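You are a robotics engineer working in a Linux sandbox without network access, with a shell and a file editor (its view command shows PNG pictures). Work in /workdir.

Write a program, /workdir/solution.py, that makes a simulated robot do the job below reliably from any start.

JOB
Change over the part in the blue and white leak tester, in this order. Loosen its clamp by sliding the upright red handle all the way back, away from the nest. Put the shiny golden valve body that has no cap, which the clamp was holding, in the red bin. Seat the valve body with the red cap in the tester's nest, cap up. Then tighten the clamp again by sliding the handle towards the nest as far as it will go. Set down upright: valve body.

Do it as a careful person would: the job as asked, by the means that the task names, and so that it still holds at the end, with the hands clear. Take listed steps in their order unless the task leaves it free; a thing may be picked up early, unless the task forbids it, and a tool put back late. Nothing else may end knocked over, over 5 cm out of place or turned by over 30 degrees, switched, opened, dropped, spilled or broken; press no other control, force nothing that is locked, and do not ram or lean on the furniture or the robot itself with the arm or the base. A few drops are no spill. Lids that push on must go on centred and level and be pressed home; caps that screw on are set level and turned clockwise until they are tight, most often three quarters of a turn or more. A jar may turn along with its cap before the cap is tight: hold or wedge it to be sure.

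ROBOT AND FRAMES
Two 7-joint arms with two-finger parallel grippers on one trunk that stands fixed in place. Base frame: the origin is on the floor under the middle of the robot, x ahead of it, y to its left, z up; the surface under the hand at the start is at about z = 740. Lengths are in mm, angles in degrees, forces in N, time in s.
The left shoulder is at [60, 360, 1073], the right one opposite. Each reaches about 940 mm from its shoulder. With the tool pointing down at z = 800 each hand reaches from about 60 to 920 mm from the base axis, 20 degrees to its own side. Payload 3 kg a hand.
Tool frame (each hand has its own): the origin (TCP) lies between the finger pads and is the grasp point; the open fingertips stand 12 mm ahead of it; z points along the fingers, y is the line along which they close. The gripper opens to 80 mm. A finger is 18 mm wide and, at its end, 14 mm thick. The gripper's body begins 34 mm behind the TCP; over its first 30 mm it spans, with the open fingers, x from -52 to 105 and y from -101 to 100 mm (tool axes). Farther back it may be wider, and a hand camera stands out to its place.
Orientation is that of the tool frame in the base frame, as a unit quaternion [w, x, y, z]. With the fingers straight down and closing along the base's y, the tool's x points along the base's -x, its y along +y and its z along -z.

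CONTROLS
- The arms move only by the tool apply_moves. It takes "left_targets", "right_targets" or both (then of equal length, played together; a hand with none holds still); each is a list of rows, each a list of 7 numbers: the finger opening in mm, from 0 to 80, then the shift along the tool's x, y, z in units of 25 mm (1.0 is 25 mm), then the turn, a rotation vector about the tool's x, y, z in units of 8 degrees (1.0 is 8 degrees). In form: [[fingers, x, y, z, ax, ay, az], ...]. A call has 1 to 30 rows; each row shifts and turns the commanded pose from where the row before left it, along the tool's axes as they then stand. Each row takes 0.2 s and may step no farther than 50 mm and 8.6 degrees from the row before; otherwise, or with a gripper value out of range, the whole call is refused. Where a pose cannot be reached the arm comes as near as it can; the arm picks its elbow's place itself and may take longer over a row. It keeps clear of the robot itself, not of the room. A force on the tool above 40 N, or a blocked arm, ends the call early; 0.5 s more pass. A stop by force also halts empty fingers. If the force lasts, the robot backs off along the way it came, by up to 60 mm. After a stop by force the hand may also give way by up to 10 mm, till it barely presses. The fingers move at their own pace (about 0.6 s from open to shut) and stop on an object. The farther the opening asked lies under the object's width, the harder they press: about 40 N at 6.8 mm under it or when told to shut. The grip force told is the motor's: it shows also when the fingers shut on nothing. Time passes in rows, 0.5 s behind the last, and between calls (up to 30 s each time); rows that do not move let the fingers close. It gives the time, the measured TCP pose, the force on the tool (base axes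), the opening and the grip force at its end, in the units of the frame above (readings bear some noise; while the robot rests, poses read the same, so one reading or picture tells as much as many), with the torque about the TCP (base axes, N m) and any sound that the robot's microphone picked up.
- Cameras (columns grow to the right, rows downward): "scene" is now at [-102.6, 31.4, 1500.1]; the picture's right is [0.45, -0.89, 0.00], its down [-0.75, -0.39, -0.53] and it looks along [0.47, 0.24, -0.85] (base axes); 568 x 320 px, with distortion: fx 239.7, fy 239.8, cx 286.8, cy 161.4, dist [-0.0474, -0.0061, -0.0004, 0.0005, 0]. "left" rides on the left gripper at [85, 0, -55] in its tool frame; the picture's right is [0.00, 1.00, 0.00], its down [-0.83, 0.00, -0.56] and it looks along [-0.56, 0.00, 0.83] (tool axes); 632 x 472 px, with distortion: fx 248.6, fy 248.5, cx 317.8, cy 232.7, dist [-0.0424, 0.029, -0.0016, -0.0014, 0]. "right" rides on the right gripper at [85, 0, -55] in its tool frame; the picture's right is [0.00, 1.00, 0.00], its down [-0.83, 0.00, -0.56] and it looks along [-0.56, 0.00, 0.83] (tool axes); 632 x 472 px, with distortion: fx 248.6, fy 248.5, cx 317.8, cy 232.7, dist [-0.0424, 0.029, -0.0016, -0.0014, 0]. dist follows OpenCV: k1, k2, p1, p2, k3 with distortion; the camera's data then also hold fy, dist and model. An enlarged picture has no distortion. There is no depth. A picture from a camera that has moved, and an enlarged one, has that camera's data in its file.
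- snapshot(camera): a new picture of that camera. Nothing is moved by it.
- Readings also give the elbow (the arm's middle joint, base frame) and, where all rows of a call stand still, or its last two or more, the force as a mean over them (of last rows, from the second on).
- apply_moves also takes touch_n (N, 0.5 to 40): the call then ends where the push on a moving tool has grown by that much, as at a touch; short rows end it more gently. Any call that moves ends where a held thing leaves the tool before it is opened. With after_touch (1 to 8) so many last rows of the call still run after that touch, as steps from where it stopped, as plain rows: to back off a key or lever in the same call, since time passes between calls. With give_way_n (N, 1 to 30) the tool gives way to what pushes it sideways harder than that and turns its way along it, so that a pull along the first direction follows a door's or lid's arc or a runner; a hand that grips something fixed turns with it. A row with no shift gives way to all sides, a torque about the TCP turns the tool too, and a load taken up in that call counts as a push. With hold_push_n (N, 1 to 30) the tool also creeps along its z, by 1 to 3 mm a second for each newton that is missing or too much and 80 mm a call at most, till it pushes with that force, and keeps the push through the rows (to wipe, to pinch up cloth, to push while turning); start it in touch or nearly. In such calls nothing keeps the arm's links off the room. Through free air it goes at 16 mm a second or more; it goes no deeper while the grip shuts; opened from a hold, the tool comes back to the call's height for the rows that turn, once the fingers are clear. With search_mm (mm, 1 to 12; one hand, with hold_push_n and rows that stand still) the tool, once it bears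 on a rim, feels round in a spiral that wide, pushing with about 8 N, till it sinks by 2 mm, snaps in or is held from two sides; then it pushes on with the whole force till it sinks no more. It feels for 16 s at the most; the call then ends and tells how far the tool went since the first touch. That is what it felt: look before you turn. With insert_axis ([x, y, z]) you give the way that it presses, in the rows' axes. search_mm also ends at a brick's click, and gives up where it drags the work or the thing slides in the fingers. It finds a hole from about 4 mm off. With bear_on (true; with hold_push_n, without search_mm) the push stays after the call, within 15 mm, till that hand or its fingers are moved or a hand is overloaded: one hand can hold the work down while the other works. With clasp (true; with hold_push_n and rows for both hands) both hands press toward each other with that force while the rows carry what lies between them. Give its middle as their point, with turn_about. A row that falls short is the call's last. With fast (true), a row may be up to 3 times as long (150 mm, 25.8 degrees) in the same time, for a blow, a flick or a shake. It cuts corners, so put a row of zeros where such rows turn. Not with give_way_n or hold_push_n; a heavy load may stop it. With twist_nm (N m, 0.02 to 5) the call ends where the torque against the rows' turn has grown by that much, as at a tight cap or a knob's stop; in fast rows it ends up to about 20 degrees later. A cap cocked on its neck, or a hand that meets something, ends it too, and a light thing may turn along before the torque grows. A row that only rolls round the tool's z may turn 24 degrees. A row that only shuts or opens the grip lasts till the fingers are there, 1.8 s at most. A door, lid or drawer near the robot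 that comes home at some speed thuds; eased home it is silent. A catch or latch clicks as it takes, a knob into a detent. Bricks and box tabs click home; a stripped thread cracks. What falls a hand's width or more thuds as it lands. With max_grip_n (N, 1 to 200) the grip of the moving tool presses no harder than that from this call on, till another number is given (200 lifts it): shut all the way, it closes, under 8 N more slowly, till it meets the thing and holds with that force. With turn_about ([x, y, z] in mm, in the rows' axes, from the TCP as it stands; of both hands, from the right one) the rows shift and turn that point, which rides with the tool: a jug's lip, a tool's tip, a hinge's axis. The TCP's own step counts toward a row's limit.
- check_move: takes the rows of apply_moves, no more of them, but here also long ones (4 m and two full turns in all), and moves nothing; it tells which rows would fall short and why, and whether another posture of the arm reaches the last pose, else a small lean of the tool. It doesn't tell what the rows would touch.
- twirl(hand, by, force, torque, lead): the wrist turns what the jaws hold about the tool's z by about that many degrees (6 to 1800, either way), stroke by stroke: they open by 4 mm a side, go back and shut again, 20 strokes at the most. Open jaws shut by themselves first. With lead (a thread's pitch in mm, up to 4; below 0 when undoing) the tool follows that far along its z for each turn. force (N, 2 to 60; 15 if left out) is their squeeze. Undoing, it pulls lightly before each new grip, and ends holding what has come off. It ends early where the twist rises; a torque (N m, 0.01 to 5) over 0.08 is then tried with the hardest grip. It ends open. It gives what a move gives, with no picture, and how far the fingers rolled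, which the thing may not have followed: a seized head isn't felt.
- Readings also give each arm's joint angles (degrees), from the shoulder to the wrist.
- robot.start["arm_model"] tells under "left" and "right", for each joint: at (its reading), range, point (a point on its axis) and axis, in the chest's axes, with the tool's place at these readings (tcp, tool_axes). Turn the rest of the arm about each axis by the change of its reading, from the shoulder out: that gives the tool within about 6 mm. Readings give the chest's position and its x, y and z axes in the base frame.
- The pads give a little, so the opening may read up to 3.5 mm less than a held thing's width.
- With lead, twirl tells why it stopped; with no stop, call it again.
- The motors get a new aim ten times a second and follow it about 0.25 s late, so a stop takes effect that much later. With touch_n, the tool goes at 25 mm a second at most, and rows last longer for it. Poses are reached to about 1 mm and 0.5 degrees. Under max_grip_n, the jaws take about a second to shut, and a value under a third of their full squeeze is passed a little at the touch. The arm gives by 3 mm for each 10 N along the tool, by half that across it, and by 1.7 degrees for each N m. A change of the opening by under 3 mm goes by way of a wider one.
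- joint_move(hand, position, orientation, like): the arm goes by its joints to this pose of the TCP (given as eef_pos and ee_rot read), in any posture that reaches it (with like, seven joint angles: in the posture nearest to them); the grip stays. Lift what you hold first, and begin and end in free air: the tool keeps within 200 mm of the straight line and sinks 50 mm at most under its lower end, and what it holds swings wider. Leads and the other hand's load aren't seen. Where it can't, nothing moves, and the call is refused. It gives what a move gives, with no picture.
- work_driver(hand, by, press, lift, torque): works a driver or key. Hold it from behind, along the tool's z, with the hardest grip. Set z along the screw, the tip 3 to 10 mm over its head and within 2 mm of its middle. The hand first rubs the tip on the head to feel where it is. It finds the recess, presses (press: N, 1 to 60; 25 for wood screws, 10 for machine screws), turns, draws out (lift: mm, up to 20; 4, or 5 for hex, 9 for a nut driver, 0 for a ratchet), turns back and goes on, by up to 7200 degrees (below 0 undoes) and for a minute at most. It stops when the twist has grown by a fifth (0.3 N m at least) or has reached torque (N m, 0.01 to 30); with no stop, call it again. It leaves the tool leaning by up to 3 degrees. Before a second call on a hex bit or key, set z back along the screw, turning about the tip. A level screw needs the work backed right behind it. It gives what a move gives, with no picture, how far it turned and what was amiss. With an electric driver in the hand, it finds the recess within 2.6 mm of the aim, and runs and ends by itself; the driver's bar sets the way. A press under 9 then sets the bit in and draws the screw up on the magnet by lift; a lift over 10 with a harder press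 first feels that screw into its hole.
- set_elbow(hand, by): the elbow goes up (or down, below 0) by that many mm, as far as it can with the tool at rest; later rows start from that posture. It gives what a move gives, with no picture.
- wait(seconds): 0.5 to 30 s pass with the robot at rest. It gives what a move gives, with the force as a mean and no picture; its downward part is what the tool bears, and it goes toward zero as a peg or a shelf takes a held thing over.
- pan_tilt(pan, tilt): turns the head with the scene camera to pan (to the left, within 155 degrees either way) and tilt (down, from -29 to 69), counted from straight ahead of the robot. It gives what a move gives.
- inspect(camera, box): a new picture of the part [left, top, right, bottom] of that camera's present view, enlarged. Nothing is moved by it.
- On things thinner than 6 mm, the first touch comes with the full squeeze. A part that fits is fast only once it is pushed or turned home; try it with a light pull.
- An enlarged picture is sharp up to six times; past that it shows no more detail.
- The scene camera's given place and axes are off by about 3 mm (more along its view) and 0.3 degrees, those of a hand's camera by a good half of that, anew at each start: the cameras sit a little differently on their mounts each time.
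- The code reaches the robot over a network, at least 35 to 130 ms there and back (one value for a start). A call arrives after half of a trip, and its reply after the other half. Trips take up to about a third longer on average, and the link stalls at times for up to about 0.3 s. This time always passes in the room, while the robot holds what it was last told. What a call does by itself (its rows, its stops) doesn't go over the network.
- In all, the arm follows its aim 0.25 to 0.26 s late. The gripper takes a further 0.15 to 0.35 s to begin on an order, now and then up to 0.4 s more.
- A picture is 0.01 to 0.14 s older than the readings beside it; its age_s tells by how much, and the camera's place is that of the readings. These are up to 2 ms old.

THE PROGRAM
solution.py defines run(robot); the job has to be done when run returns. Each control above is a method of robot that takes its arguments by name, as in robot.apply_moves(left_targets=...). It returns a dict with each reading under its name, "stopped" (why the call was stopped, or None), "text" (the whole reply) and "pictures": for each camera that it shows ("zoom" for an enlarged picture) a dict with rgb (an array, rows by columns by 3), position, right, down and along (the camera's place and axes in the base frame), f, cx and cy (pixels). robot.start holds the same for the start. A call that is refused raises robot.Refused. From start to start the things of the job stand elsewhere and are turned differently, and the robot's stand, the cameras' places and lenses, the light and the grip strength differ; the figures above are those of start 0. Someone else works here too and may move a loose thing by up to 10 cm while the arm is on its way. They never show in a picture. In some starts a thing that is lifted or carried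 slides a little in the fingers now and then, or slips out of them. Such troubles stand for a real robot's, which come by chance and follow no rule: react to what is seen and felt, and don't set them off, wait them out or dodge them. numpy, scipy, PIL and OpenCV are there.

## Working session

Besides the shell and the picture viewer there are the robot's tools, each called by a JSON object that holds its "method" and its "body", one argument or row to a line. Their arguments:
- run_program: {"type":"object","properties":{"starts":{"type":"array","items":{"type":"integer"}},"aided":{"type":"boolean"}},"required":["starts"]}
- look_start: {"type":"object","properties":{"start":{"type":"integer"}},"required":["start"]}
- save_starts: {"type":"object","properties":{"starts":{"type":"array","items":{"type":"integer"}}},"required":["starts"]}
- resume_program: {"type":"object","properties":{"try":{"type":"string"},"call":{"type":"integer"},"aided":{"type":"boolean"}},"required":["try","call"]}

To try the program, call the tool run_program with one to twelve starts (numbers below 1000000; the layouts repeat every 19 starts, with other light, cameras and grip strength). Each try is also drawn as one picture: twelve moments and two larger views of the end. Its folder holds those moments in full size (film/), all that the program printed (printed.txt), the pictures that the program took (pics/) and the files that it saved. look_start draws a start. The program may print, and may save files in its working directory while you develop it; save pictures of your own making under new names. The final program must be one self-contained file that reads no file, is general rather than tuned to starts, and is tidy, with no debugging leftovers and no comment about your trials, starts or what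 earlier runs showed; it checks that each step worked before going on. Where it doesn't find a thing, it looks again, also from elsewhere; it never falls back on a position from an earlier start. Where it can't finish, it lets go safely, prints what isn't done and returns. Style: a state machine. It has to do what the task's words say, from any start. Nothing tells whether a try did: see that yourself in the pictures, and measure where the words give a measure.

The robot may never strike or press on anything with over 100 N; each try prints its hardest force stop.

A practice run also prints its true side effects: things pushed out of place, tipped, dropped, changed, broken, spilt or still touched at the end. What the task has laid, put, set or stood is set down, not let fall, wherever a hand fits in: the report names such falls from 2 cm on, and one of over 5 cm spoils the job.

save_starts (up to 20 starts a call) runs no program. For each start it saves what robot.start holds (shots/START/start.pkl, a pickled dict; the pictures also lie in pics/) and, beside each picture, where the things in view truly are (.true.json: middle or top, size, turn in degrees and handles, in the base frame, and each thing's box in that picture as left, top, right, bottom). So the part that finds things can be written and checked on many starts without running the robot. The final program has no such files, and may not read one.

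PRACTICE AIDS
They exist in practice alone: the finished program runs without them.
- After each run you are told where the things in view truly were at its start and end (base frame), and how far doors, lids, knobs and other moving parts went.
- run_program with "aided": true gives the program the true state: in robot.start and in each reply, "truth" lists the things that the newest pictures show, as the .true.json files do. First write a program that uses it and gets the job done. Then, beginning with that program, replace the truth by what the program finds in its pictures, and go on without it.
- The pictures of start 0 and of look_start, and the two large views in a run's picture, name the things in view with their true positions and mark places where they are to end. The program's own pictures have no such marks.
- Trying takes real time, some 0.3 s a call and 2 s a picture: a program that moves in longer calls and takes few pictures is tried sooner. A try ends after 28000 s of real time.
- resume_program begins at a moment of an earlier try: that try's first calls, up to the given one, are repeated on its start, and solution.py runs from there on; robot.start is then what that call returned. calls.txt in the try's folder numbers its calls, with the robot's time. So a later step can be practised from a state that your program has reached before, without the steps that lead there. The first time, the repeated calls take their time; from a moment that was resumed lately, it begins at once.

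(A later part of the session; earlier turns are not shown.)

```bash
cd /workdir && ls && ls src v && cat build.sh && diff -r src v/src_before_hole && wc -l src/*.py
```

```text
aided1.py
build.sh
data.py
dbg.py
exp.py
exp_b.py
exp_basin.py
exp_g.py
exp_tilt.py
geo.py
inj.py
lib2.py
lib3.py
lib_motion.py
mont.py
pics
probe.py
res.py
runs
shots
solution.py
src
start0
summ.py
t1.py
t10.py
t11.py
t12.py
t13.py
t14.py
t2.py
t20.py
t21.py
t22.py
t23.py
t24.py
t25.py
t26.py
t27.py
t28.py
t29.py
t3.py
t30.py
t31.py
t32.py
t33.py
t34.py
t35.py
t4.py
t5.py
t6.py
t7.py
t8.py
t9.py
v
src:
a_vision.py
b_find.py
c_motion.py
d_job.py
x_resume.py
y_drop.py
z_dev.py

v:
a.png
b.png
bare.pkl
cand1.py
p52.png
src_before_hole
terr.png
terr_019_start33.png
terr_019_start34.png
terr_019_start38.png
#!/bin/bash
# build.sh [dev files...]
cd /workdir
cat src/a_vision.py src/b_find.py src/c_motion.py src/d_job.py "$@" > solution.py
python -c "import ast;ast.parse(open('solution.py').read())" && wc -l solution.py
  336 src/a_vision.py
  121 src/b_find.py
  230 src/c_motion.py
  434 src/d_job.py
   15 src/x_resume.py
   24 src/y_drop.py
   73 src/z_dev.py
 1233 total
```

```bash
cd /workdir && ./build.sh && cat src/a_vision.py src/b_find.py
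```

```text
1121 solution.py
"""Changes over the valve body in the leak tester.

The hand camera finds things by fitting the outlines of simple models to colour edges. A state
machine does the job step by step and looks at the result of each step before it goes on.
"""
from collections import Counter, namedtuple
from enum import Enum, auto

import cv2
import numpy as np
from scipy.spatial.transform import Rotation

BENCH = 740.0
UP = np.array([0.0, 0.0, 1.0])
DOWN = np.diag([-1.0, 1.0, -1.0])  # fingers down, closing along y, camera nearest the robot


# ---------------------------------------------------------------- geometry

def rot(axis, degrees):
    return Rotation.from_euler(axis, degrees, degrees=True).as_matrix()


def angle(a, b):
    return np.degrees(np.arccos(np.clip(a @ b / np.linalg.norm(a) / np.linalg.norm(b), -1, 1)))


def heading(v):
    return np.degrees(np.arctan2(v[1], v[0]))


def ramp(x, low, high):
    return np.clip((x - low) / (high - low), 0, 1)


class Pose:
    """A place p and axes R (columns) in the base frame."""

    def __init__(self, p, R):
        self.p, self.R = np.array(p, float), R

    def __call__(self, points):
        return np.asarray(points, float) @ self.R.T + self.p

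    def __mul__(self, other):
        return Pose(self(other.p), self.R @ other.R)

    def inverse(self):
        return Pose(-self.R.T @ self.p, self.R.T)

    def shifted(self, by):
        return Pose(self.p + by, self.R)

    def at_height(self, z):
        return Pose([self.p[0], self.p[1], z], self.R)

    def at_least(self, z):
        return self.at_height(max(z, self.p[2]))

    def backed_off(self, by):
        return self.shifted(-by * self.R[:, 2])

    def levelled(self):
        return Pose(self.p, rot("z", heading(self.R[:, 0])))

    def distance(self, other):
        return np.linalg.norm(self.p - other.p)

    def near(self, other, millimetres, degrees):
        turn = np.degrees(Rotation.from_matrix(self.R.T @ other.R).magnitude())
        return self.distance(other) < millimetres and turn < degrees

    @property
    def tilt(self):
        return angle(self.R[:, 2], UP)


# ---------------------------------------------------------------- shapes
# A shape is a list of convex parts. A part without a colour only hides others.

Part = namedtuple("Part", "points colour")


def lathe(axis, centre, profile, sides=28):
    """Points of a round body; the profile lists (position along the axis, radius)."""
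    turn = np.linspace(0, 2 * np.pi, sides, endpoint=False)
    rings = [np.c_[np.full(sides, along), r * np.cos(turn), r * np.sin(turn)] for along, r in profile]
    order = {"x": [0, 1, 2], "y": [1, 0, 2], "z": [1, 2, 0]}[axis]
    return np.vstack(rings)[:, order] + centre


def points_of(shape):
    return np.vstack([part.points for part in shape])


def box(xs, ys, zs):
    return np.array([[x, y, z] for x in xs for y in ys for z in zs], float)


# Valve frame: origin in the middle of the bore, x from the hexagon to the flange, z up the stem.
VALVE_RADIUS, VALVE_LENGTH, STEM_X = 20.8, 54.0, 6.0
VALVE_BODY = [
    Part(np.vstack([lathe("x", 0, [(-25.5, 21.5), (-14.5, 21.5)], 6), lathe("x", 0, [(-27, 17.3)])]), "gold"),
    Part(lathe("x", 0, [(-14, 17.3), (-11, 19.3), (-7, 20.3), (-3, 20.8), (26, 20.8), (27, 20)]), "gold"),
]
BARE_VALVE = VALVE_BODY + [Part(lathe("z", [STEM_X, 0, 0], [(18, 9), (32.7, 9), (33.5, 8.2)]), "gold")]
CAPPED_VALVE = VALVE_BODY + [Part(lathe("z", [STEM_X, 0, 0], [(24, 12.5), (36.5, 11.5), (37, 11)]), "red")]

# Bin frame: origin in the middle of its foot.
BIN_HEIGHT, BIN_FLOOR = 60.0, 4.0


def rounded_square(half, z, radius=5.0):
    turn = np.radians(np.arange(0, 360, 22.5) + 11.25)
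    rim = np.c_[np.cos(turn), np.sin(turn)]
    return np.c_[np.sign(rim) * (half - radius) + radius * rim, np.full(len(rim), z)]


BIN = [Part(np.vstack([rounded_square(62.5, BIN_HEIGHT), rounded_square(56, 0)]), "red")]

# Tester frame: origin in the middle of the nest's floor, x towards the cabinet, y the way the clamp shuts.
NEST_HEIGHT = 28.0
HANDLE_BACK, HANDLE_Z = -158.0, 78.0
SEATED = Pose([0, 0, VALVE_RADIUS], rot("z", -90))


def tester_shape(slide):
    return [
        Part(lathe("z", [0, HANDLE_BACK + slide, 0], [(55.5, 10.6), (93, 10.6), (96, 8)]), "red"),
        Part(lathe("y", [0, 0, 22.5], [(30.3, 18.8), (35.2, 18.8)]), "red"),
        Part(lathe("y", [0, slide, 22.5], [(-61.5, 18.8), (-57.3, 18.8)]), "red"),
        Part(lathe("y", [0, slide, 22.5], [(-69, 18.8), (-62.5, 18.8)]), None),
        Part(box([75], [-145, 55], [0.5, 115.5]), "white"),
        *(Part(SEATED(part.points), None) for part in CAPPED_VALVE),
    ]


def pad_shape(opening):
    """The fingers' dark pads in the tool frame."""
    y = opening / 2 + np.array([0, 9.5])
    return [Part(box([-9.5, 8], side * y, [-4.8, 10.5]), "dark") for side in (-1, 1)]


def finger_shape(opening):
    """The pads and their levers in the tool frame, a little oversize."""
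    parts = []
    for side in (-1, 1):
        y = side * (opening / 2 + np.array([-0.5, 15, 8, 20, 42]))
        parts.append(box([-10, 10], y[[0, 1]], [-10, 13]))
        parts.append(np.vstack([box([-11, 11], y[[2, 1]], [0]), box([-13, 13], y[[3, 4]], [-28, -40])]))
    return parts


# ---------------------------------------------------------------- pictures

REACHES = (10, 7, 5, 4, 3, 3)  # how far a fit looks for edges in each of its rounds, in pixels

Patch = namedtuple("Patch", "spot ray yellowness corners")


def camera_pose(picture):
    return Pose(picture["position"], np.array([picture["right"], picture["down"], picture["along"]], float).T)


class View:
    """A hand camera's picture, undistorted, with colour maps and a mask of what is in free view."""

    def __init__(self, picture, tool):
        camera = camera_pose(picture)
        self.origin, self.axes, self.tool = camera.p, camera.R.T, tool
        self.focal = np.array([picture["f"], picture.get("fy", picture["f"])], float)
        self.centre = np.array([picture["cx"], picture["cy"]], float)
        lens = np.array([[self.focal[0], 0, self.centre[0]], [0, self.focal[1], self.centre[1]], [0, 0, 1]])
        dist = np.array(picture.get("dist", np.zeros(5)), float)
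        raw = np.asarray(picture["rgb"]).astype(np.float32)
        self.rgb = cv2.undistort(raw, lens, dist)
        free = (cv2.undistort(np.ones(raw.shape[:2], np.float32), lens, dist) > 0.99).astype(np.uint8)
        housing_row = int(self.project(tool([[19, 0, -32]]))[0, 1])
        free[housing_row:] = 0
        self.free = free.astype(np.float32)

        # The gripper's white housing along the picture's lower edge gives the colour cast.
        rows, columns = free.shape
        housing = raw[rows - 16:, columns // 4:-columns // 4].reshape(-1, 3)
        unclipped = housing[housing.max(1) < 250]
        white = np.median(unclipped if len(unclipped) > 200 else housing, 0) + 1
        r, g, b = np.moveaxis(np.log(cv2.GaussianBlur(self.rgb, (0, 0), 0.6) * (white[1] / white) + 10), 2, 0)
        self.yellowness = g - b
        self.maps = {
            "gold": ramp(g - b, 0.18, 0.42) * ramp(r - g, -0.25, -0.05),
            "red": ramp(r - g, 0.4, 0.7) * (1 - ramp(g - b, 0.25, 0.5)),
            "green": ramp(g - r, 0.3, 0.5) * ramp(g - b, 0.05, 0.15),
            "dark": 1 - ramp(g - np.log(white[1] + 10), -0.95, -0.65),
            "white": (1 - ramp(np.maximum(abs(b - r), abs(g - r)), 0.25, 0.5)) * ramp(g - np.median(g), -0.5, -0.2),
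        }

    def hide(self, points):
        cv2.fillConvexPoly(self.free, cv2.convexHull(self.project(points).round().astype(np.int32)), 0)

    def depth(self, points):
        return (points - self.origin) @ self.axes[2]

    def project(self, points):
        local = (np.asarray(points, float) - self.origin) @ self.axes.T
        return local[..., :2] / np.maximum(local[..., 2:], 1.0) * self.focal + self.centre

    def ray(self, pixel):
        ray = np.append((np.asarray(pixel) - self.centre) / self.focal, 1.0) @ self.axes
        return ray / np.linalg.norm(ray)

    def at_height(self, pixel, z):
        ray = self.ray(pixel)
        return self.origin + ray * (z - self.origin[2]) / min(ray[2], -0.05)

    @staticmethod
    def sample(image, pixels):
        grid = np.asarray(pixels, np.float32).reshape(len(pixels), -1, 2)
        values = cv2.remap(image, grid[..., 0], grid[..., 1], cv2.INTER_LINEAR)
        return values.reshape(np.shape(pixels)[:-1] + image.shape[2:])

    def patches(self, colour, z, smallest, largest):
        """Patches of a colour whose area, if they lie at height z, is within these limits (mm2)."""
        mask = (self.maps[colour] * self.free > 0.5).astype(np.uint8)
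        mask = cv2.morphologyEx(mask, cv2.MORPH_CLOSE, np.ones((3, 3), np.uint8))
        count, labels, stats, centres = cv2.connectedComponentsWithStats(mask)
        found = []
        for k in range(1, count):
            ray, spot = self.ray(centres[k]), self.at_height(centres[k], z)
            area = stats[k, 4] * (self.depth(spot) / self.focal[0]) ** 2 * (ray @ self.axes[2])
            if stats[k, 4] >= 25 and smallest <= area <= largest:
                hull = cv2.convexHull(cv2.findNonZero((labels == k).astype(np.uint8)))[:, 0]
                corners = np.array([self.at_height(pixel, z) for pixel in hull])
                found.append(Patch(spot, ray, np.median(self.yellowness[labels == k]), corners))
        return found


def outline(view, parts, spacing=3.0):
    """Points on the visible outline of posed parts: (part, corner a, corner b, share of b, outward normal)."""
    hulls = []
    for part in parts:
        pixels = view.project(part.points)
        corners = cv2.convexHull(pixels.astype(np.float32), returnPoints=False)[:, 0]
        edges = pixels[np.roll(corners, -1)] - pixels[corners]
        lengths = np.linalg.norm(edges, axis=1) + 1e-9
        normals = np.c_[edges[:, 1], -edges[:, 0]] / lengths[:, None]
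        hulls.append((pixels, corners, lengths, normals, view.depth(part.points).mean()))
    found = []
    for i, (pixels, corners, lengths, normals, depth) in enumerate(hulls):
        if parts[i].colour is None or view.depth(parts[i].points).min() < 20:
            continue
        ends = np.cumsum(lengths)
        steps = np.linspace(0, ends[-1], int(np.clip(ends[-1] / spacing, 8, 150)), endpoint=False)
        edge = np.searchsorted(ends, steps, side="right")
        share = 1 - (ends[edge] - steps) / lengths[edge]
        a, b = corners[edge], np.roll(corners, -1)[edge]
        spots = pixels[a] + share[:, None] * (pixels[b] - pixels[a])
        keep = view.sample(view.free, spots) > 0.99
        for j, (others, other_corners, _, other_normals, other_depth) in enumerate(hulls):
            if j != i and (parts[j].colour in (parts[i].colour, None) or other_depth < depth):
                outside = spots @ other_normals.T - np.sum(others[other_corners] * other_normals, 1)
                keep &= outside.max(1) > 1.0
        if keep.any():
            found.append((i, a[keep], b[keep], share[keep, None], normals[edge[keep]]))
    return found


def find_edges(view, colour, spots, normals, reach):
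    """How far along each normal the colour ends, in pixels, and whether such an edge is there at all."""
    half = 5
    steps = np.arange(-2 * reach - half, 2 * reach + half + 1) / 2
    lines = spots[:, None] + steps[:, None] * normals[:, None]
    sums = np.cumsum(np.pad(view.sample(view.maps[colour], lines), ((0, 0), (1, 0))), 1)
    at = np.arange(half, len(steps) - half)
    drop = (sums[:, at] - sums[:, at - half] - sums[:, at + half + 1] + sums[:, at + 1]) / half
    best = np.argmax(drop * (1 - 0.3 * abs(steps[at]) / reach), 1)
    rows = np.arange(len(spots))
    window = (rows[:, None], at[best, None] + np.arange(-half, half + 1))
    good = (drop[rows, best] > 0.35) & (view.sample(view.free, lines)[window].min(1) > 0.99)
    # The edge lies where the picture is half way from the inner to the outer colour.
    rgb = view.sample(view.rgb, lines)[window]
    contrast = rgb[:, 0] - rgb[:, -1]
    inner = np.einsum("nkc,nc->nk", rgb - rgb[:, -1:], contrast) / (np.sum(contrast ** 2, 1)[:, None] + 1)
    return steps[at[best]] + (np.clip(inner, 0, 1).sum(1) - half - 0.5) / 2, good


def fit(views, posed, leeway, reaches=REACHES):
    """Finds the numbers x for which the outline of posed(x) lies on the pictures' colour edges.

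    leeway says how far from 0 each number may well be. Also returns the share of the outline that matches.
    """
    leeway = np.array(leeway, float)
    x, match = np.zeros(len(leeway)), 0.0
    for reach in reaches:
        variants = [posed(x)] + [posed(x + 0.1 * unit) for unit in np.eye(len(x))]
        slopes, gaps, total = [], [], 0
        for view in views:
            for i, a, b, share, normals in outline(view, variants[0]):
                ends = view.project(np.array([variant[i].points for variant in variants]))
                spots = ends[:, a] * (1 - share) + ends[:, b] * share
                gap, good = find_edges(view, variants[0][i].colour, spots[0], normals, reach)
                slopes.append(np.einsum("knc,nc->nk", spots[1:] - spots[0], normals)[good] / 0.1)
                gaps.append(gap[good])
                total += len(gap)
        if sum(map(len, gaps)) < 12:
            return x, 0.0
        slopes, gaps = np.vstack(slopes), np.concatenate(gaps)
        step = np.zeros(len(x))
        for _ in range(5):
            weight = 0.25 / (1 + ((gaps - slopes @ step) / (0.25 * reach)) ** 2)
            step = np.linalg.solve(slopes.T @ (slopes * weight[:, None]) + np.diag(leeway ** -2),
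                                   slopes.T @ (weight * gaps) - x / leeway ** 2)
        x = x + step
        match = np.sum(abs(gaps - slopes @ step) < 1.5) / total
    return x, match


def place(shape, pose):
    return [Part(pose(part.points), part.colour) for part in shape]


def fit_pose(views, shape, guess, leeway, reaches=REACHES):
    """Refines a rigid thing's pose; leeway is for the shifts (mm) and turns (degrees) along the base's axes."""
    def pose(x):
        return Pose(guess.p + x[:3], Rotation.from_rotvec(x[3:], degrees=True).as_matrix() @ guess.R)

    x, match = fit(views, lambda x: place(shape, pose(x)), leeway, reaches)
    return pose(x), match


def fit_tester(view, guess, slide):
    """Refines the tester's pose and the clamp's travel from the handle, the seals and the front panel."""
    def pose(x):
        return Pose(guess.p + x[:3], rot("z", x[3]) @ guess.R)

    x, match = fit([view], lambda x: place(tester_shape(slide + x[4]), pose(x)), [20, 20, 4, 10, 20])
    return pose(x), slide + x[4], match


# ---------------------------------------------------------------- finding things

SHINY = 0.48  # polished brass is yellower than this, cast blanks are not
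RESTING_ROLLS = (0, 37, 60, 112)  # turns about the bore at which a valve lies still


def find_tester(view):
    """The tester's pose and clamp travel, from a red handle at the right distance from a golden body."""
    nest_z = BENCH + NEST_HEIGHT
    fits = []
    for handle in view.patches("red", nest_z + HANDLE_Z, 350, 1800):
        for body in view.patches("gold", nest_z + VALVE_RADIUS, 1000, 3500):
            towards = (body.spot - handle.spot)[:2]
            slide = -HANDLE_BACK - np.linalg.norm(towards)
            if -15 < slide < 50:
                guess = Pose([*body.spot[:2], nest_z], rot("z", heading(towards) - 90))
                fits.append(fit_tester(view, guess, slide))
    pose, slide, match = max(fits, key=lambda found: found[2], default=(None, None, 0))
    return (pose, slide) if match > 0.6 else None


def find_bin(view):
    fits = []
    for patch in view.patches("red", BENCH + 0.7 * BIN_HEIGHT, 4000, 30000):
        for yaw in (0, 22, 45, 68):
            guess = Pose([*patch.spot[:2], BENCH], rot("z", yaw))
            pose, _ = fit_pose([view], BIN, guess, [40, 40, 1, 0.1, 0.1, 30], (40, 30, 22, 16))
            pose, match = fit_pose([view], BIN, pose.at_height(BENCH), [20, 20, 0.1, 0.1, 0.1, 20])
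            fits.append((pose, match * min(1.0, in_sight(view, place(BIN, pose)) / 0.65)))
    pose, match = max(fits, key=lambda found: found[1], default=(None, 0))
    return pose if match > 0.7 else None


def find_clutter(view):
    """Outlines, each at its likely height, of the coloured things that stand about: trays, bins and parts."""
    heights = {"green": BENCH + 18, "gold": BENCH + BIN_HEIGHT}
    return [patch.corners for colour, z in heights.items() for patch in view.patches(colour, z, 700, 80000)]


def in_sight(view, parts):
    """The share of the parts' outline that is neither hidden by the hand nor outside the picture."""
    corners = cv2.convexHull(view.project(points_of(parts)).astype(np.float32))[:, 0]
    closed = np.vstack([corners, corners[:1]])
    run = np.r_[0, np.cumsum(np.linalg.norm(np.diff(closed, axis=0), axis=1))]
    steps = np.linspace(0, run[-1], 100)
    spots = np.c_[np.interp(steps, run, closed[:, 0]), np.interp(steps, run, closed[:, 1])]
    return view.sample(view.free, spots).mean()


def resemblance(view, shape, poses, size=64):
    """For poses of a valve at about one place: how well each one's colours cover those in the picture."""
    scale = size / 96 * view.depth(poses[0].p) / view.focal[0]
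    corner = view.project(poses[0].p) - size / 2 / scale
    grid = corner + np.dstack(np.meshgrid(np.arange(size), np.arange(size))) / scale
    free = view.sample(view.free, grid)
    gold, red = (view.sample(view.maps[colour], grid) * free for colour in ("gold", "red"))
    scores = []
    for pose in poses:
        canvas = np.zeros((size, size), np.uint8)
        for part in sorted(place(shape, pose), key=lambda part: -view.depth(part.points).mean()):
            hull = cv2.convexHull(((view.project(part.points) - corner) * scale * 8).round().astype(np.int32))
            cv2.fillConvexPoly(canvas, hull, 1 if part.colour == "gold" else 2, shift=3)
        common = gold[canvas == 1].sum() + red[canvas == 2].sum()
        scores.append(common / (free[canvas > 0].sum() + gold[canvas != 1].sum() + 1))
    return np.array(scores)


def fit_valve(views, shape, centre):
    """The best pose of a valve that lies anyhow at this place, and a score for it."""
    lying = [rot("x", roll) for roll in {side * roll for roll in RESTING_ROLLS for side in (1, -1)}]
    poses = [Pose(centre, rot("z", yaw) @ tilt)
             for tilt in lying + [rot("y", 90), rot("y", -90)] for yaw in range(0, 360, 20)]
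    ranked = np.argsort(-sum(resemblance(view, shape, poses) for view in views))
    fits = [fit_pose(views, shape, poses[k], [10, 10, 10, 15, 15, 15]) for k in ranked[:6]]
    scores = [(match + np.mean([resemblance(view, shape, [pose]) for view in views])) / 2 for pose, match in fits]
    return fits[int(np.argmax(scores))][0], max(scores)


def shiny_patches(view, near):
    """Patches that may be a polished valve body, the nearest first."""
    patches = [patch for patch in view.patches("gold", BENCH + VALVE_RADIUS + 4, 700, 5000) if patch.yellowness > SHINY]
    return sorted(patches, key=lambda patch: np.linalg.norm((patch.spot - near)[:2]))


def cap_shows(views, pose):
    """Whether red edges run where the cap of a valve in this pose would be."""
    parts, hits = place(CAPPED_VALVE, pose), []
    for view in views:
        for i, a, b, share, normals in outline(view, parts):
            if parts[i].colour == "red":
                pixels = view.project(parts[i].points)
                gaps, good = find_edges(view, "red", pixels[a] * (1 - share) + pixels[b] * share, normals, 4)
                hits += list(good & (abs(gaps) < 3))
    return sum(hits) >= max(6, 0.45 * len(hits))


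def identify_valve(views, shape, centre):
    """The pose of what lies at this place if it is a valve of this shape and not of the other."""
    pose, score = fit_valve(views, CAPPED_VALVE, centre)
    if (score > 0.6 and cap_shows(views, pose)) != (shape is CAPPED_VALVE):
        return None
    if shape is BARE_VALVE:
        pose, score = fit_valve(views, BARE_VALVE, centre)
    return pose if score > 0.6 else None


def find_valve(first, second, shape, near):
    """The pose of the valve of this shape that two pictures from different places show."""
    for a in shiny_patches(first, near):
        for b in shiny_patches(second, near):
            along = np.linalg.lstsq(np.c_[a.ray, -b.ray], second.origin - first.origin, rcond=None)[0]
            ends = np.array([first.origin + along[0] * a.ray, second.origin + along[1] * b.ray])
            centre = ends.mean(0)
            meet = np.linalg.norm(ends[0] - ends[1]) < 12 and 0 < centre[2] - BENCH < 120
            if meet and np.linalg.norm((centre - near)[:2]) < 110:
                pose = identify_valve([first, second], shape, centre)
                if pose is not None:
                    return pose
    return None
```

```bash
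cd /workdir && cat src/c_motion.py
```

```text
# ---------------------------------------------------------------- arms

class Trouble(Exception):
    """A step did not work out."""


class Arm:
    TRAVEL_HEIGHT = BENCH + 180
    FOLDED = 300  # the least distance of the wrist from the shoulder

    def __init__(self, robot, hand):
        self.robot, self.hand = robot, hand
        self.shoulder = np.add(robot.start["arm_model"][hand]["point"][0], robot.start["chest position"])
        self.parking = Pose([400, np.sign(self.shoulder[1]) * 480, BENCH + 380], DOWN)
        self.read(robot.start)
        self.aim, self.opening = self.pose, 80.0
        self.mount = self.pose.inverse() * camera_pose(robot.start["pictures"][hand])
        self.mount_errors = []

    def read(self, reply):
        w, x, y, z = reply[self.hand + "_ee_rot"]
        self.pose = Pose(reply[self.hand + "_eef_pos"], Rotation.from_quat([x, y, z, w]).as_matrix())
        self.width = reply[self.hand + "_width"]

    def rows(self, way, step, turn):
        rows, start = [], self.aim
        for pose in way:
            spin = Rotation.from_matrix(start.R.T @ pose.R).as_rotvec(degrees=True)
            count = int(np.ceil(max(start.distance(pose) / step, np.linalg.norm(spin) / turn, 1)))
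            for k in range(count):
                axes = start.R @ Rotation.from_rotvec(spin * k / count, degrees=True).as_matrix()
                shift = axes.T @ (pose.p - start.p) / count
                rows.append([float(value) for value in (self.opening, *(shift / 25), *(spin / count / 8))])
            start = pose
        return rows

    def play(self, rows, goal, **options):
        """Runs the rows; says whether a touch ended them, and raises Trouble at any other stop."""
        for first in range(0, len(rows), 30):
            reply = self.robot.apply_moves(**{self.hand + "_targets": rows[first:first + 30]}, **options)
            self.read(reply)
            stopped = reply["stopped"]
            if stopped:
                break
        self.aim = goal if not stopped and self.pose.near(goal, 5, 3) else self.pose
        if stopped and "as much as was asked" not in stopped:
            raise Trouble(stopped)
        return bool(stopped)

    def move(self, *way, step=40.0):
        self.play(self.rows([*way, way[-1]], step, 8), way[-1])

    def arrive(self, *way, step=40.0):
        """Moves and insists on getting there."""
        self.move(*way, step=step)
        if not self.pose.near(way[-1], 8, 5):
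            raise Trouble(f"the {self.hand} hand fell short of its goal")

    def trim(self, goal, degrees=1.0):
        """Takes out what a move has left between the measured pose and the goal."""
        for millimetres in (1.0, 2.0, 2.0):
            if self.pose.near(goal, millimetres, degrees):
                break
            self.aim = self.pose
            self.move(goal, step=10)

    def feel(self, goal, force, step=4.0):
        """Goes gently towards the goal; says whether something stands in the way.

        A jolt can pass for a touch, so only a touch that comes again at the same place counts.
        """
        for attempt in range(6):
            start = self.pose
            if not self.play(self.rows([goal], step, 2), goal, touch_n=force):
                return False
            if attempt and self.pose.distance(start) < 1.0:
                break
        return True

    def creep(self, goal):
        """Feels so slowly and lightly that the touch does not disturb a valve."""
        return self.feel(goal, 2.5, 0.5)

    def grip(self, opening):
        self.opening = opening
        self.play(self.rows([self.aim], 1, 1), self.aim)

    def raised(self, pose):
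        return self.unfolded(pose.at_least(self.TRAVEL_HEIGHT))

    def way_to(self, pose):
        """Up, across above the things on the bench, and down to the pose."""
        return [self.raised(self.aim), pose.at_least(self.TRAVEL_HEIGHT), pose]

    def look(self):
        """A new picture. Where the open pads show in it tells how far the camera sits off its mount."""
        picture = self.robot.snapshot(camera=self.hand)["pictures"][self.hand]
        tool = camera_pose(picture) * self.mount.inverse()
        view = View(picture, tool)
        if self.width > 79:
            seen, match = fit_pose([view], pad_shape(80), tool, [5, 5, 5, 0.01, 0.01, 0.01], (14, 10, 7, 5, 4, 3, 3))
            if match > 0.5:
                self.mount_errors.append(tool.inverse()(seen.p))
        if self.mount_errors:
            view.origin = view.origin - tool.R @ np.median(self.mount_errors, 0)
        for points in finger_shape(self.width):
            view.hide(tool(points))
        return view

    def look_from(self, pose):
        self.opening = 80.0
        self.move(*self.way_to(self.unfolded(pose)))
        return self.look()

    def spare_reach(self, tool):
        """Roughly how much farther the arm could both stretch and fold at this tool pose."""
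        flange = (tool([0, 0, -207]) - self.shoulder) @ tool.R
        stretch = np.hypot(np.hypot(flange[0], flange[1]) - 88, flange[2])
        return min(705 - stretch, np.linalg.norm(self.outwards(tool)) - self.FOLDED)

    def outwards(self, tool):
        """The level line from the shoulder to the back of the wrist."""
        return (tool([0, 0, -260]) - self.shoulder) * [1, 1, 0]

    def unfolded(self, tool):
        """The pose, moved away from the shoulder if the arm would meet the robot's body there."""
        line = self.outwards(tool)
        return tool.shifted(line * max(self.FOLDED / np.linalg.norm(line) - 1, 0))

    def reaches(self, way):
        rows = self.rows(way, 300, 45)
        return "fall short" not in self.robot.check_move(**{self.hand + "_targets": rows[:30]})["text"]


# ---------------------------------------------------------------- grasps and room for the hand

Grasp = namedtuple("Grasp", "pose opening width cost")  # pose: the tool in the valve's frame


def grasps(shape):
    """Ways to hold a valve: by its stem from above or the side, by both ends, across its body or one end."""
    # The bare stem is short: there the fingertips go down till they touch the body.
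    stem, height = (24.3, 35.5) if shape is CAPPED_VALVE else (17.7, 33.0)
    found = []
    for flip in (0, 180):
        along, across = (rot("z", flip + turn) @ SEATED.R.T @ DOWN for turn in (0, 90))
        for lean in (0, -15, 15, -28, 28):
            middle = rot("x", lean) @ [STEM_X, 28 * np.sin(np.radians(lean)), height]
            found.append(Grasp(Pose(middle, rot("x", lean) @ along), stem + 13, stem, 1.5 * abs(lean)))
        for lean in (*range(-110, -60, 10), *range(70, 120, 10)):
            side_on = Pose([STEM_X, 0, 32], rot("x", lean) @ along).backed_off(5)
            found.append(Grasp(side_on, stem + 13, stem, 200))
        for lean in range(-160, 161, 10):
            found.append(Grasp(Pose(rot("x", lean) @ (12 * UP), rot("x", lean) @ along), 72.0, VALVE_LENGTH, 50))
        for lean in (-50, 50):
            aslant = Pose([np.sign(lean) * 6, 0, 0], rot("y", lean) @ across).backed_off(7)
            found.append(Grasp(aslant, 58.0, 2 * VALVE_RADIUS, 60))
        for roll in (-150, -90, -30, 30, 90, 150):
            for lean in (0, -20, 20):
                at_hexagon = Pose([-21, 0, 0], rot("x", roll) @ rot("y", lean) @ across).backed_off(5)
                found.append(Grasp(at_hexagon, 54.0, 37.5, 150))
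        for end, width, rolls in ((-1, 37.5, (-90, -30, 30)), (1, 2 * VALVE_RADIUS, (-30, 0, 30))):
            for roll in rolls:
                end_on = Pose([end * 22, 0, 0], rot("x", roll) @ rot("y", end * 90) @ across)
                found.append(Grasp(end_on, width + 16, width, 150))
    return found


def hand_points(opening):
    """Points on the underside of the gripper, its camera and its fingers, in the tool frame."""
    x, y = np.meshgrid(np.arange(-92, 109, 10), np.linspace(-101, 101, 21))
    points = [np.c_[x.ravel(), y.ravel(), np.interp(x.ravel(), [-92, -62, -52, 75, 105], [-100, -78, -34, -34, -55])]]
    z = np.array([-28, -21, -14, -7, 0, 12, 12])
    outside = opening / 2 + np.array([42, 35, 28, 21, 15, 14, 0])
    points += [np.c_[np.full(len(z), x), side * outside, z] for x in (-9, 0, 9) for side in (-1, 1)]
    return np.vstack(points)


class Terrain:
    """A height map of the bench and of the things on it."""

    CELL, CORNER = 4.0, np.array([0.0, -800.0])

    def __init__(self, level):
        self.level = level
        self.heights = np.full((400, 300), level, float)

    def cells(self, points):
        return np.clip(((points[..., :2] - self.CORNER) / self.CELL).round().astype(np.int32), 0, [299, 399])

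    def add(self, points, hollow=False):
        """Raises the map to the points' top: under their hull, or only under its rim."""
        mask, hull = np.zeros(self.heights.shape, np.uint8), cv2.convexHull(self.cells(points))
        cv2.polylines(mask, [hull], True, 1, 2)
        if not hollow:
            cv2.fillConvexPoly(mask, hull, 1)
        self.heights[mask > 0] = np.maximum(self.heights[mask > 0], points[:, 2].max())

    def clearance(self, points):
        cells = self.cells(points)
        return np.min(points[:, 2] - self.heights[cells[:, 1], cells[:, 0]])

    def open_spots(self):
        """The middles of the widest bare patches of bench that both hands reach."""
        room = cv2.distanceTransform((self.heights <= self.level).astype(np.uint8), cv2.DIST_L2, 5) * self.CELL
        spots = np.array([[x, y, self.level] for x in range(360, 561, 20) for y in range(-240, 241, 20)])
        cells = self.cells(spots)
        room = room[cells[:, 1], cells[:, 0]]
        chosen = []
        for k in np.argsort(np.linalg.norm(spots[:, :2] - [450, 0], axis=1) / 20 - np.minimum(room, 140)):
            if room[k] > 60 and all(np.linalg.norm(spots[k] - spot) > 70 for spot in chosen):
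                chosen.append(spots[k])
        return chosen[:3]


def tester_blocks(slide):
    """Boxes round the tester's plate, nest, clamp, handle and cabinet and the machines beside it, in its frame."""
    return [
        box([-55, 75], [-165, 75], [-12]),
        box([-31, 31], [-35, 36], [10]),
        box([-29, 29], [38, 60], [44]),
        box([-22, 22], [HANDLE_BACK, -58 + slide], [41]),
        box([-11, 11], HANDLE_BACK + slide + np.array([-11, 11]), [96]),
        box([75, 160], [-155, 65], [122]),
        box([100, 125], [-120, 30], [165]),
        box([10, 300], [-800, -230], [500]),
        box([10, 300], [200, 800], [100]),
    ]
```

```bash
cd /workdir && cat src/d_job.py
```

```text
# ---------------------------------------------------------------- the job

class State(Enum):
    SURVEY = auto()
    LOOSEN = auto()
    FIND = auto()
    PLAN = auto()
    GRASP = auto()
    CARRY = auto()
    SET_DOWN = auto()
    PUT_BACK = auto()
    TIGHTEN = auto()
    DONE = auto()


STEPS = ("loosen the clamp", "put the old valve body in the red bin",
         "seat the capped valve body in the nest", "tighten the clamp")
OVERVIEWS = ((520, 60), (410, -110), (420, 220), (590, -110), (600, 180))
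CARRY_HEIGHT = BENCH + BIN_HEIGHT + 43  # of the valve's middle
PATIENCE = 20  # how often a state may run for one valve; a run that ends in trouble counts four times
CLAMP_OPEN, CLAMP_TIGHT = 1.2, 31.2  # the travel with the handle right back, and with the seals on the valve


def yaw_of(tool):
    return heading(-tool.R[:, 0])


def lean_of(tool):
    return 180 - tool.tilt


class Changeover:
    """The state machine. FIND to PUT_BACK serve first the old valve body, then the capped one."""

    def __init__(self, robot):
        self.robot = robot
        self.left, self.right = Arm(robot, "left"), Arm(robot, "right")
        self.arm = self.right
        self.tester = self.slide = self.bin = None
        self.clutter = []
        self.shape = BARE_VALVE  # the valve being dealt with
        self.valve = None  # its pose when last seen
        self.grasp = self.target = None
        self.held = None  # its pose in the tool frame while the hand has it
        self.misses = 0  # how often it has touched down too soon
        self.done = set()

    def run(self):
        # For each state: what it does, and where to go on after trouble.
        table = {
            State.SURVEY: (self.survey, State.SURVEY),
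            State.LOOSEN: (self.loosen, State.LOOSEN),
            State.FIND: (self.find, State.FIND),
            State.PLAN: (self.plan, State.FIND),
            State.GRASP: (self.take, State.FIND),
            State.CARRY: (self.carry, State.PUT_BACK),
            State.SET_DOWN: (self.set_down, State.PUT_BACK),
            State.PUT_BACK: (self.put_back, State.FIND),
            State.TIGHTEN: (self.tighten, State.TIGHTEN),
        }
        state, effort = State.SURVEY, Counter()
        while state is not State.DONE:
            action, fallback = table[state]
            key = (state, self.shape is BARE_VALVE)
            effort[key] += 1
            if effort[key] > PATIENCE:
                self.let_go()
                break
            try:
                state = action()
            except (Trouble, self.robot.Refused) as trouble:
                print(f"{state.name}: {trouble}")
                effort[key] += 3
                state = fallback
                if state is not State.PUT_BACK:
                    self.let_go()
        missing = [step for step in STEPS if step not in self.done]
        print("Not done: " + "; ".join(missing) if missing else "The changeover is done.")

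    def let_go(self):
        """Lowers what the hand still holds till it rests, opens the fingers and rises clear."""
        arm = self.arm
        try:
            if self.held is not None:
                self.valve = arm.pose * self.held
                if self.holding():
                    arm.feel(arm.aim.shifted([0, 0, BENCH + VALVE_RADIUS - 5 - self.valve.p[2]]), 4)
        except (Trouble, self.robot.Refused) as trouble:
            print(f"While setting down: {trouble}")
        self.held = None
        try:
            if arm.opening == 0:
                arm.grip(min(arm.width + 14, 80.0))
            away = arm.aim.backed_off(30) if arm.aim.p[2] < arm.TRAVEL_HEIGHT - 30 else arm.aim
            arm.move(away, arm.raised(away), step=20)
        except (Trouble, self.robot.Refused) as trouble:
            print(f"While letting go: {trouble}")

    def use(self, arm):
        """Makes this the working arm and parks the other."""
        if arm is not self.arm:
            self.arm.arrive(*self.arm.way_to(self.arm.parking))
            self.arm = arm

    # ------------------------------------------------------------ looking

    def overviews(self):
        """Pictures of the bench from above, one place after another."""
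        for x, y in OVERVIEWS:
            self.use(self.left)
            yield self.arm.look_from(Pose([x, y, BENCH + 340], rot("y", 10) @ DOWN))

    def search(self, finder, name):
        for view in self.overviews():
            found = finder(view)
            if found is not None:
                return found
        raise Trouble(f"{name} is not in sight")

    def map_bench(self):
        self.clutter = find_clutter(next(self.overviews()))
        self.bin = self.search(find_bin, "the red bin")

    def measure_tester(self):
        """Looks closely at the tester for its pose and the clamp's travel, and returns the picture."""
        self.use(self.left)
        for place in ([-50, -45, 170], [-80, -70, 200], [-110, -20, 180]):
            view = self.arm.look_from(self.tester * Pose(place, DOWN))
            tester, slide, match = fit_tester(view, self.tester, self.slide)
            if match > 0.6:
                self.tester, self.slide = tester, slide
                return view
        raise Trouble("the tester cannot be made out from close by")

    def examine(self, place):
        """Looks at a place at a slant and from above; the valve's pose if it is there."""
        above = Pose([min(place[0] + 50, self.tester.p[0] - 40), place[1], BENCH + 190], DOWN)
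        poses = (above.shifted([-130, 0, 0]), above)
        spare = {arm: min(map(arm.spare_reach, poses)) for arm in (self.left, self.right)}
        if spare[self.arm] < -20:
            self.use(max(spare, key=spare.get))
        views = [self.arm.look_from(pose) for pose in poses]
        self.bin = find_bin(views[1]) or self.bin
        return find_valve(*views, self.shape, place)

    def pick_out_valve(self, view):
        """Examines the shiny things that an overview shows, the likeliest first."""
        near = self.valve.p if self.valve else view.origin
        spots = [patch.spot for patch in shiny_patches(view, near) if patch.spot[0] < self.tester.p[0] + 100]
        for spot in sorted(spots, key=lambda spot: identify_valve([view], self.shape, spot) is None)[:2]:
            valve = self.examine(spot)
            if valve is not None:
                return valve
        return None

    def in_bin(self, valve):
        x, y, z = self.bin.inverse()(valve.p)
        return max(abs(x), abs(y)) < 45 and z < BIN_HEIGHT - 15

    def seated(self, valve):
        x, y, z = self.tester.inverse()(valve.p) - SEATED.p
        skew = angle(valve.R[:, 0], self.tester.R[:, 1])
        return abs(x) < 6 and abs(y) < 8 and abs(z) < 3.5 and valve.tilt < 8 and min(skew, 180 - skew) < 8

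    def holding(self):
        return self.arm.opening == 0 and abs(self.arm.width - self.grasp.width) < 5

    def measure_load(self, lifted=True):
        """Updates how the valve sits in the fingers; returns the picture with the valve masked out."""
        if not self.holding():
            raise Trouble("the valve body has left the fingers")
        view = self.arm.look()
        expected = view.tool * self.held
        valve, match = fit_pose([view], self.shape, expected, [3, 3, 6, 4, 4, 8], (20, 14) + REACHES)
        # A valve that stood level keeps its tilt even when it slides; the picture tells only a gross turn better.
        if self.valve.tilt < 1 and (not lifted or angle(valve.R[:, 2], expected.R[:, 2]) < 7):
            guess = Pose(valve.p, expected.R) if lifted else expected
            valve, match = fit_pose([view], self.shape, guess, [3, 3, 3, 0.1, 0.1, 4])
        if match > 0.5:
            self.held = view.tool.inverse() * valve
        view.hide(view.tool(self.held(points_of(self.shape))))
        return view

    def look_round_for_bin(self):
        """Looks for the bin from a little higher up, with the valve in the hand."""
        start = self.arm.aim
        for shift in ([-60, 0, 110], [30, 0, 110], [0, 90, 110], [-30, -90, 110]):
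            self.arm.move(start.shifted(shift), step=25)
            found = find_bin(self.measure_load())
            if found is not None:
                return found
        raise Trouble("the red bin is not in sight")

    # ------------------------------------------------------------ planning

    def terrain(self):
        terrain = Terrain(self.tester.p[2] - NEST_HEIGHT)
        for block in tester_blocks(self.slide):
            terrain.add(self.tester(block))
        terrain.add(self.bin(points_of(BIN)), hollow=True)
        for corners in self.clutter:
            if np.linalg.norm(corners[:, :2] - self.valve.p[:2], axis=1).max() > 75:
                terrain.add(corners)
        return terrain

    def targets(self, terrain):
        """Poses to set the valve down in, with costs: at its destination, else on the bench to grasp it anew."""
        yaws = [self.tester.R @ SEATED.R @ rot("z", yaw) for yaw in (0, -30, 30, -60, 60, -90, 90, -135, 135, 180)]
        if self.shape is CAPPED_VALVE:
            targets = [(0, self.tester * SEATED)]
        else:
            # The valve rolls over easily in the bin, so one that was picked up askew is first stood on the bench.
            risk, offsets = 0 if self.valve.tilt < 1 else 450, (0, -8, 8, -16, 16)
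            targets = [(risk + np.hypot(x, y), Pose(self.bin([x, y, BIN_FLOOR + VALVE_RADIUS]), R))
                       for x in offsets for y in offsets for R in yaws]
        for rank, spot in enumerate(terrain.open_spots()):
            for R in yaws:
                cost = 300 + 10 * rank + 0.4 * angle(R[:, 0], yaws[0][:, 0])
                targets += [(cost + 4 * abs(roll), Pose(spot + VALVE_RADIUS * UP, R @ rot("x", roll)))
                            for roll in (0, -60, 60, -107, 107)]
            # A valve that stands on end can best be laid down once its stem points at the robot.
            for on_end in (rot("y", -90), rot("z", 180) @ rot("y", 90)):
                targets += [(900 + 10 * rank + abs(yaw), Pose(spot + VALVE_LENGTH / 2 * UP, rot("z", yaw) @ on_end))
                            for yaw in (0, -30, 30, -90, 90)]
        return sorted(targets, key=lambda target: target[0])

    @staticmethod
    def strain(arm, tool, opening, terrain):
        """How awkward a tool pose is; infinite if it is out of reach or there is no room for the hand."""
        if lean_of(tool) > 52 or abs(yaw_of(tool)) > 100 or arm.spare_reach(tool) < 0:
            return np.inf
        if terrain.clearance(tool(hand_points(opening))) < 2:
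            return np.inf
        return 0.2 * abs(yaw_of(tool)) + lean_of(tool) ** 2 / 60

    def places_for(self, arm, grasp, terrain, targets):
        """The targets that suit a grasp as (cost, target), the best first."""
        places = []
        for cost, target in targets:
            if len(places) >= 6 and cost > places[0][0] + 60:
                break
            cost += self.strain(arm, target * grasp.pose, grasp.opening, terrain)
            if cost < np.inf:
                places.append((cost, target))
        return sorted(places, key=lambda option: option[0])

    def carry_way(self, start, end, held):
        """Tool poses that take the valve up, along the front of the tester, and to above its target."""
        start, end = (tool.shifted((CARRY_HEIGHT - tool(held.p)[2]) * UP) for tool in (start, end))
        if start.distance(end) < 40:
            return [start, end]
        lane = self.tester.p[0] - 100
        return [start, *(tool.shifted([min(lane - tool.p[0], 0), 0, 0]) for tool in (start, end)), end]

    def choose_grasp(self):
        """Picks the arm, the grasp and the target; says whether there is any."""
        terrain = self.terrain()
        targets = self.targets(terrain)
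        picks, options = [], []
        for arm in (self.left, self.right):
            for grasp in grasps(self.shape):
                strain = self.strain(arm, self.valve * grasp.pose, grasp.opening, terrain)
                picks.append((grasp.cost + strain + 40 * (arm is not self.arm), arm, grasp))
        for cost, arm, grasp in sorted(picks, key=lambda pick: pick[0]):
            if cost == np.inf or len(options) >= 6 and cost > min(option[0] for option in options) + 60:
                break
            options += [(cost + more, arm, grasp, target)
                        for more, target in self.places_for(arm, grasp, terrain, targets)[:6]]
        for _, arm, grasp, target in sorted(options, key=lambda option: option[0])[:40]:
            self.use(arm)
            pick, put = self.valve * grasp.pose, target * grasp.pose
            if arm.reaches([*arm.way_to(pick), *self.carry_way(pick, put, grasp.pose.inverse()), put]):
                self.grasp, self.target = grasp, target
                return True
        return False

    # ------------------------------------------------------------ states

    def survey(self):
        self.tester, self.slide = self.search(find_tester, "the leak tester")
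        self.map_bench()
        return State.LOOSEN

    def slide_handle(self, to):
        """Grips the handle and slides it towards this travel till it meets its stop."""
        self.use(self.left)
        arm = self.arm

        def at(slide):
            return self.tester * Pose([0, HANDLE_BACK + slide, 82], rot("y", -25) @ DOWN)

        arm.opening = 50.0
        arm.arrive(*arm.way_to(at(self.slide).backed_off(75)), at(self.slide).backed_off(35))
        if arm.feel(at(self.slide), 10, 8):
            raise Trouble("something is in the way of the handle")
        arm.grip(0)
        if abs(arm.width - 22) > 4:
            raise Trouble("the fingers missed the handle")
        try:
            arm.feel(at(to), 15, 1.4)
        finally:
            self.slide = self.tester.inverse()(arm.pose.p)[1] - HANDLE_BACK
        arm.grip(50.0)
        arm.move(arm.aim.backed_off(75))

    def loosen(self):
        self.measure_tester()
        if self.slide > CLAMP_OPEN:
            self.slide_handle(-8)
            return State.LOOSEN
        self.done.add(STEPS[0])
        self.valve = self.tester * SEATED
        return State.FIND

    def find(self):
        """Finds the valve; this is also the check on each setting down."""
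        valve = self.examine(self.valve.p) if self.valve else None
        self.valve = valve or self.search(self.pick_out_valve, "the valve body")
        if self.shape is CAPPED_VALVE:
            if self.seated(self.valve):
                self.done.add(STEPS[2])
                return State.TIGHTEN
        elif self.in_bin(self.valve) and self.valve.tilt < 15:
            self.done.add(STEPS[1])
            return self.turn_to_capped_valve()
        return State.PLAN

    def turn_to_capped_valve(self):
        self.shape, self.valve = CAPPED_VALVE, None
        return State.FIND

    def plan(self):
        if self.valve.tilt < 8:
            self.valve = self.valve.levelled()
            if self.choose_grasp():
                return State.GRASP
        self.map_bench()
        if self.choose_grasp():
            return State.GRASP
        if self.shape is BARE_VALVE and self.in_bin(self.valve):
            print("The old valve body lies in the red bin, where the hand has no room to stand it upright.")
            return self.turn_to_capped_valve()
        raise Trouble("there is no room to grasp the valve body")

    def take(self):
        arm, grasp = self.arm, self.grasp
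        gap = 62 - np.linalg.norm(grasp.pose.p)
        above = (self.valve * grasp.pose).backed_off(gap)
        arm.opening = grasp.opening
        arm.arrive(*arm.way_to(above.backed_off(40)), above)
        valve, match = fit_pose([arm.look()], self.shape, self.valve, [6, 6, 1.5, 2, 2, 8])
        if match < 0.55 or not valve.near(self.valve, 6, 10):
            raise Trouble("the valve body is no longer where it was seen")
        self.valve = valve.levelled() if valve.tilt < 6 else valve
        tool = self.valve * grasp.pose
        arm.trim(tool.backed_off(gap))
        touched = arm.feel(tool, 3)
        short = -tool.inverse()(arm.pose.p)[2] if touched else 0
        if short > 6:
            raise Trouble("the fingers met something short of the valve body")
        arm.trim(tool.backed_off(short + 1.5))  # fingertips that touch the body would jam as they close
        arm.grip(0)
        self.held = arm.pose.inverse() * self.valve
        if not self.holding():
            self.held = None
            raise Trouble("the fingers missed the valve body")
        self.measure_load(lifted=False)
        self.misses = 0
        return State.CARRY

    def tool_for_target(self):
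        return self.target * self.held.inverse()

    def carry(self):
        """Brings the valve to above its target, and follows the bin if that has been moved."""
        lifted, *way = self.carry_way(self.arm.aim, self.tool_for_target(), self.held)
        self.arm.arrive(lifted, step=15)
        self.measure_load()
        self.arm.arrive(*way, step=25)
        view = self.measure_load()
        if not self.in_bin(self.target):
            return State.SET_DOWN
        planned, self.bin = self.bin, find_bin(view) or self.look_round_for_bin()
        if self.bin.distance(planned) < 6:
            return State.SET_DOWN
        terrain, grasp = self.terrain(), self.grasp._replace(pose=self.held.inverse())
        places = self.places_for(self.arm, grasp, terrain, self.targets(terrain))
        if not places:
            raise Trouble("there is no place to set the valve body down")
        self.target = places[0][1]
        return State.CARRY

    def set_down(self):
        """Lowers the valve till it rests. If that is too soon, it has slid or caught on something."""
        arm, tool = self.arm, self.tool_for_target()
        arm.trim(tool.shifted((CARRY_HEIGHT - self.target.p[2]) * UP))
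        if not arm.feel(tool.shifted(15 * UP), 6, 5):
            arm.trim(tool.shifted(15 * UP), 0.35)
            if not arm.feel(tool.shifted(5 * UP), 4, 2):
                arm.creep(tool.shifted(-25 * UP))
        if arm.pose.p[2] > tool.p[2] + 2 + self.misses:
            self.misses += 1
            if self.misses > 3:
                raise Trouble("the valve body does not come to rest in its place")
            return State.CARRY
        self.valve, self.held = arm.pose * self.held, None
        self.let_go()
        return State.FIND

    def put_back(self):
        """After trouble on the way, takes the valve back to where it stood if the hand still has it."""
        if self.holding() and self.target is not self.valve:
            self.target, self.misses = self.valve, 0
            return State.CARRY
        self.let_go()
        return State.FIND

    def tighten(self):
        valve, match = fit_pose([self.measure_tester()], CAPPED_VALVE, self.valve, [3, 5, 1, 3, 3, 3])
        if match < 0.55 or not self.seated(valve):
            print("TIGHTEN: the valve body is no longer seated")
            self.done.discard(STEPS[2])
            return State.LOOSEN
        if self.slide < CLAMP_TIGHT:
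            self.slide_handle(41)
            return State.TIGHTEN
        self.done.add(STEPS[3])
        return State.DONE


def run(robot):
    Changeover(robot).run()
```

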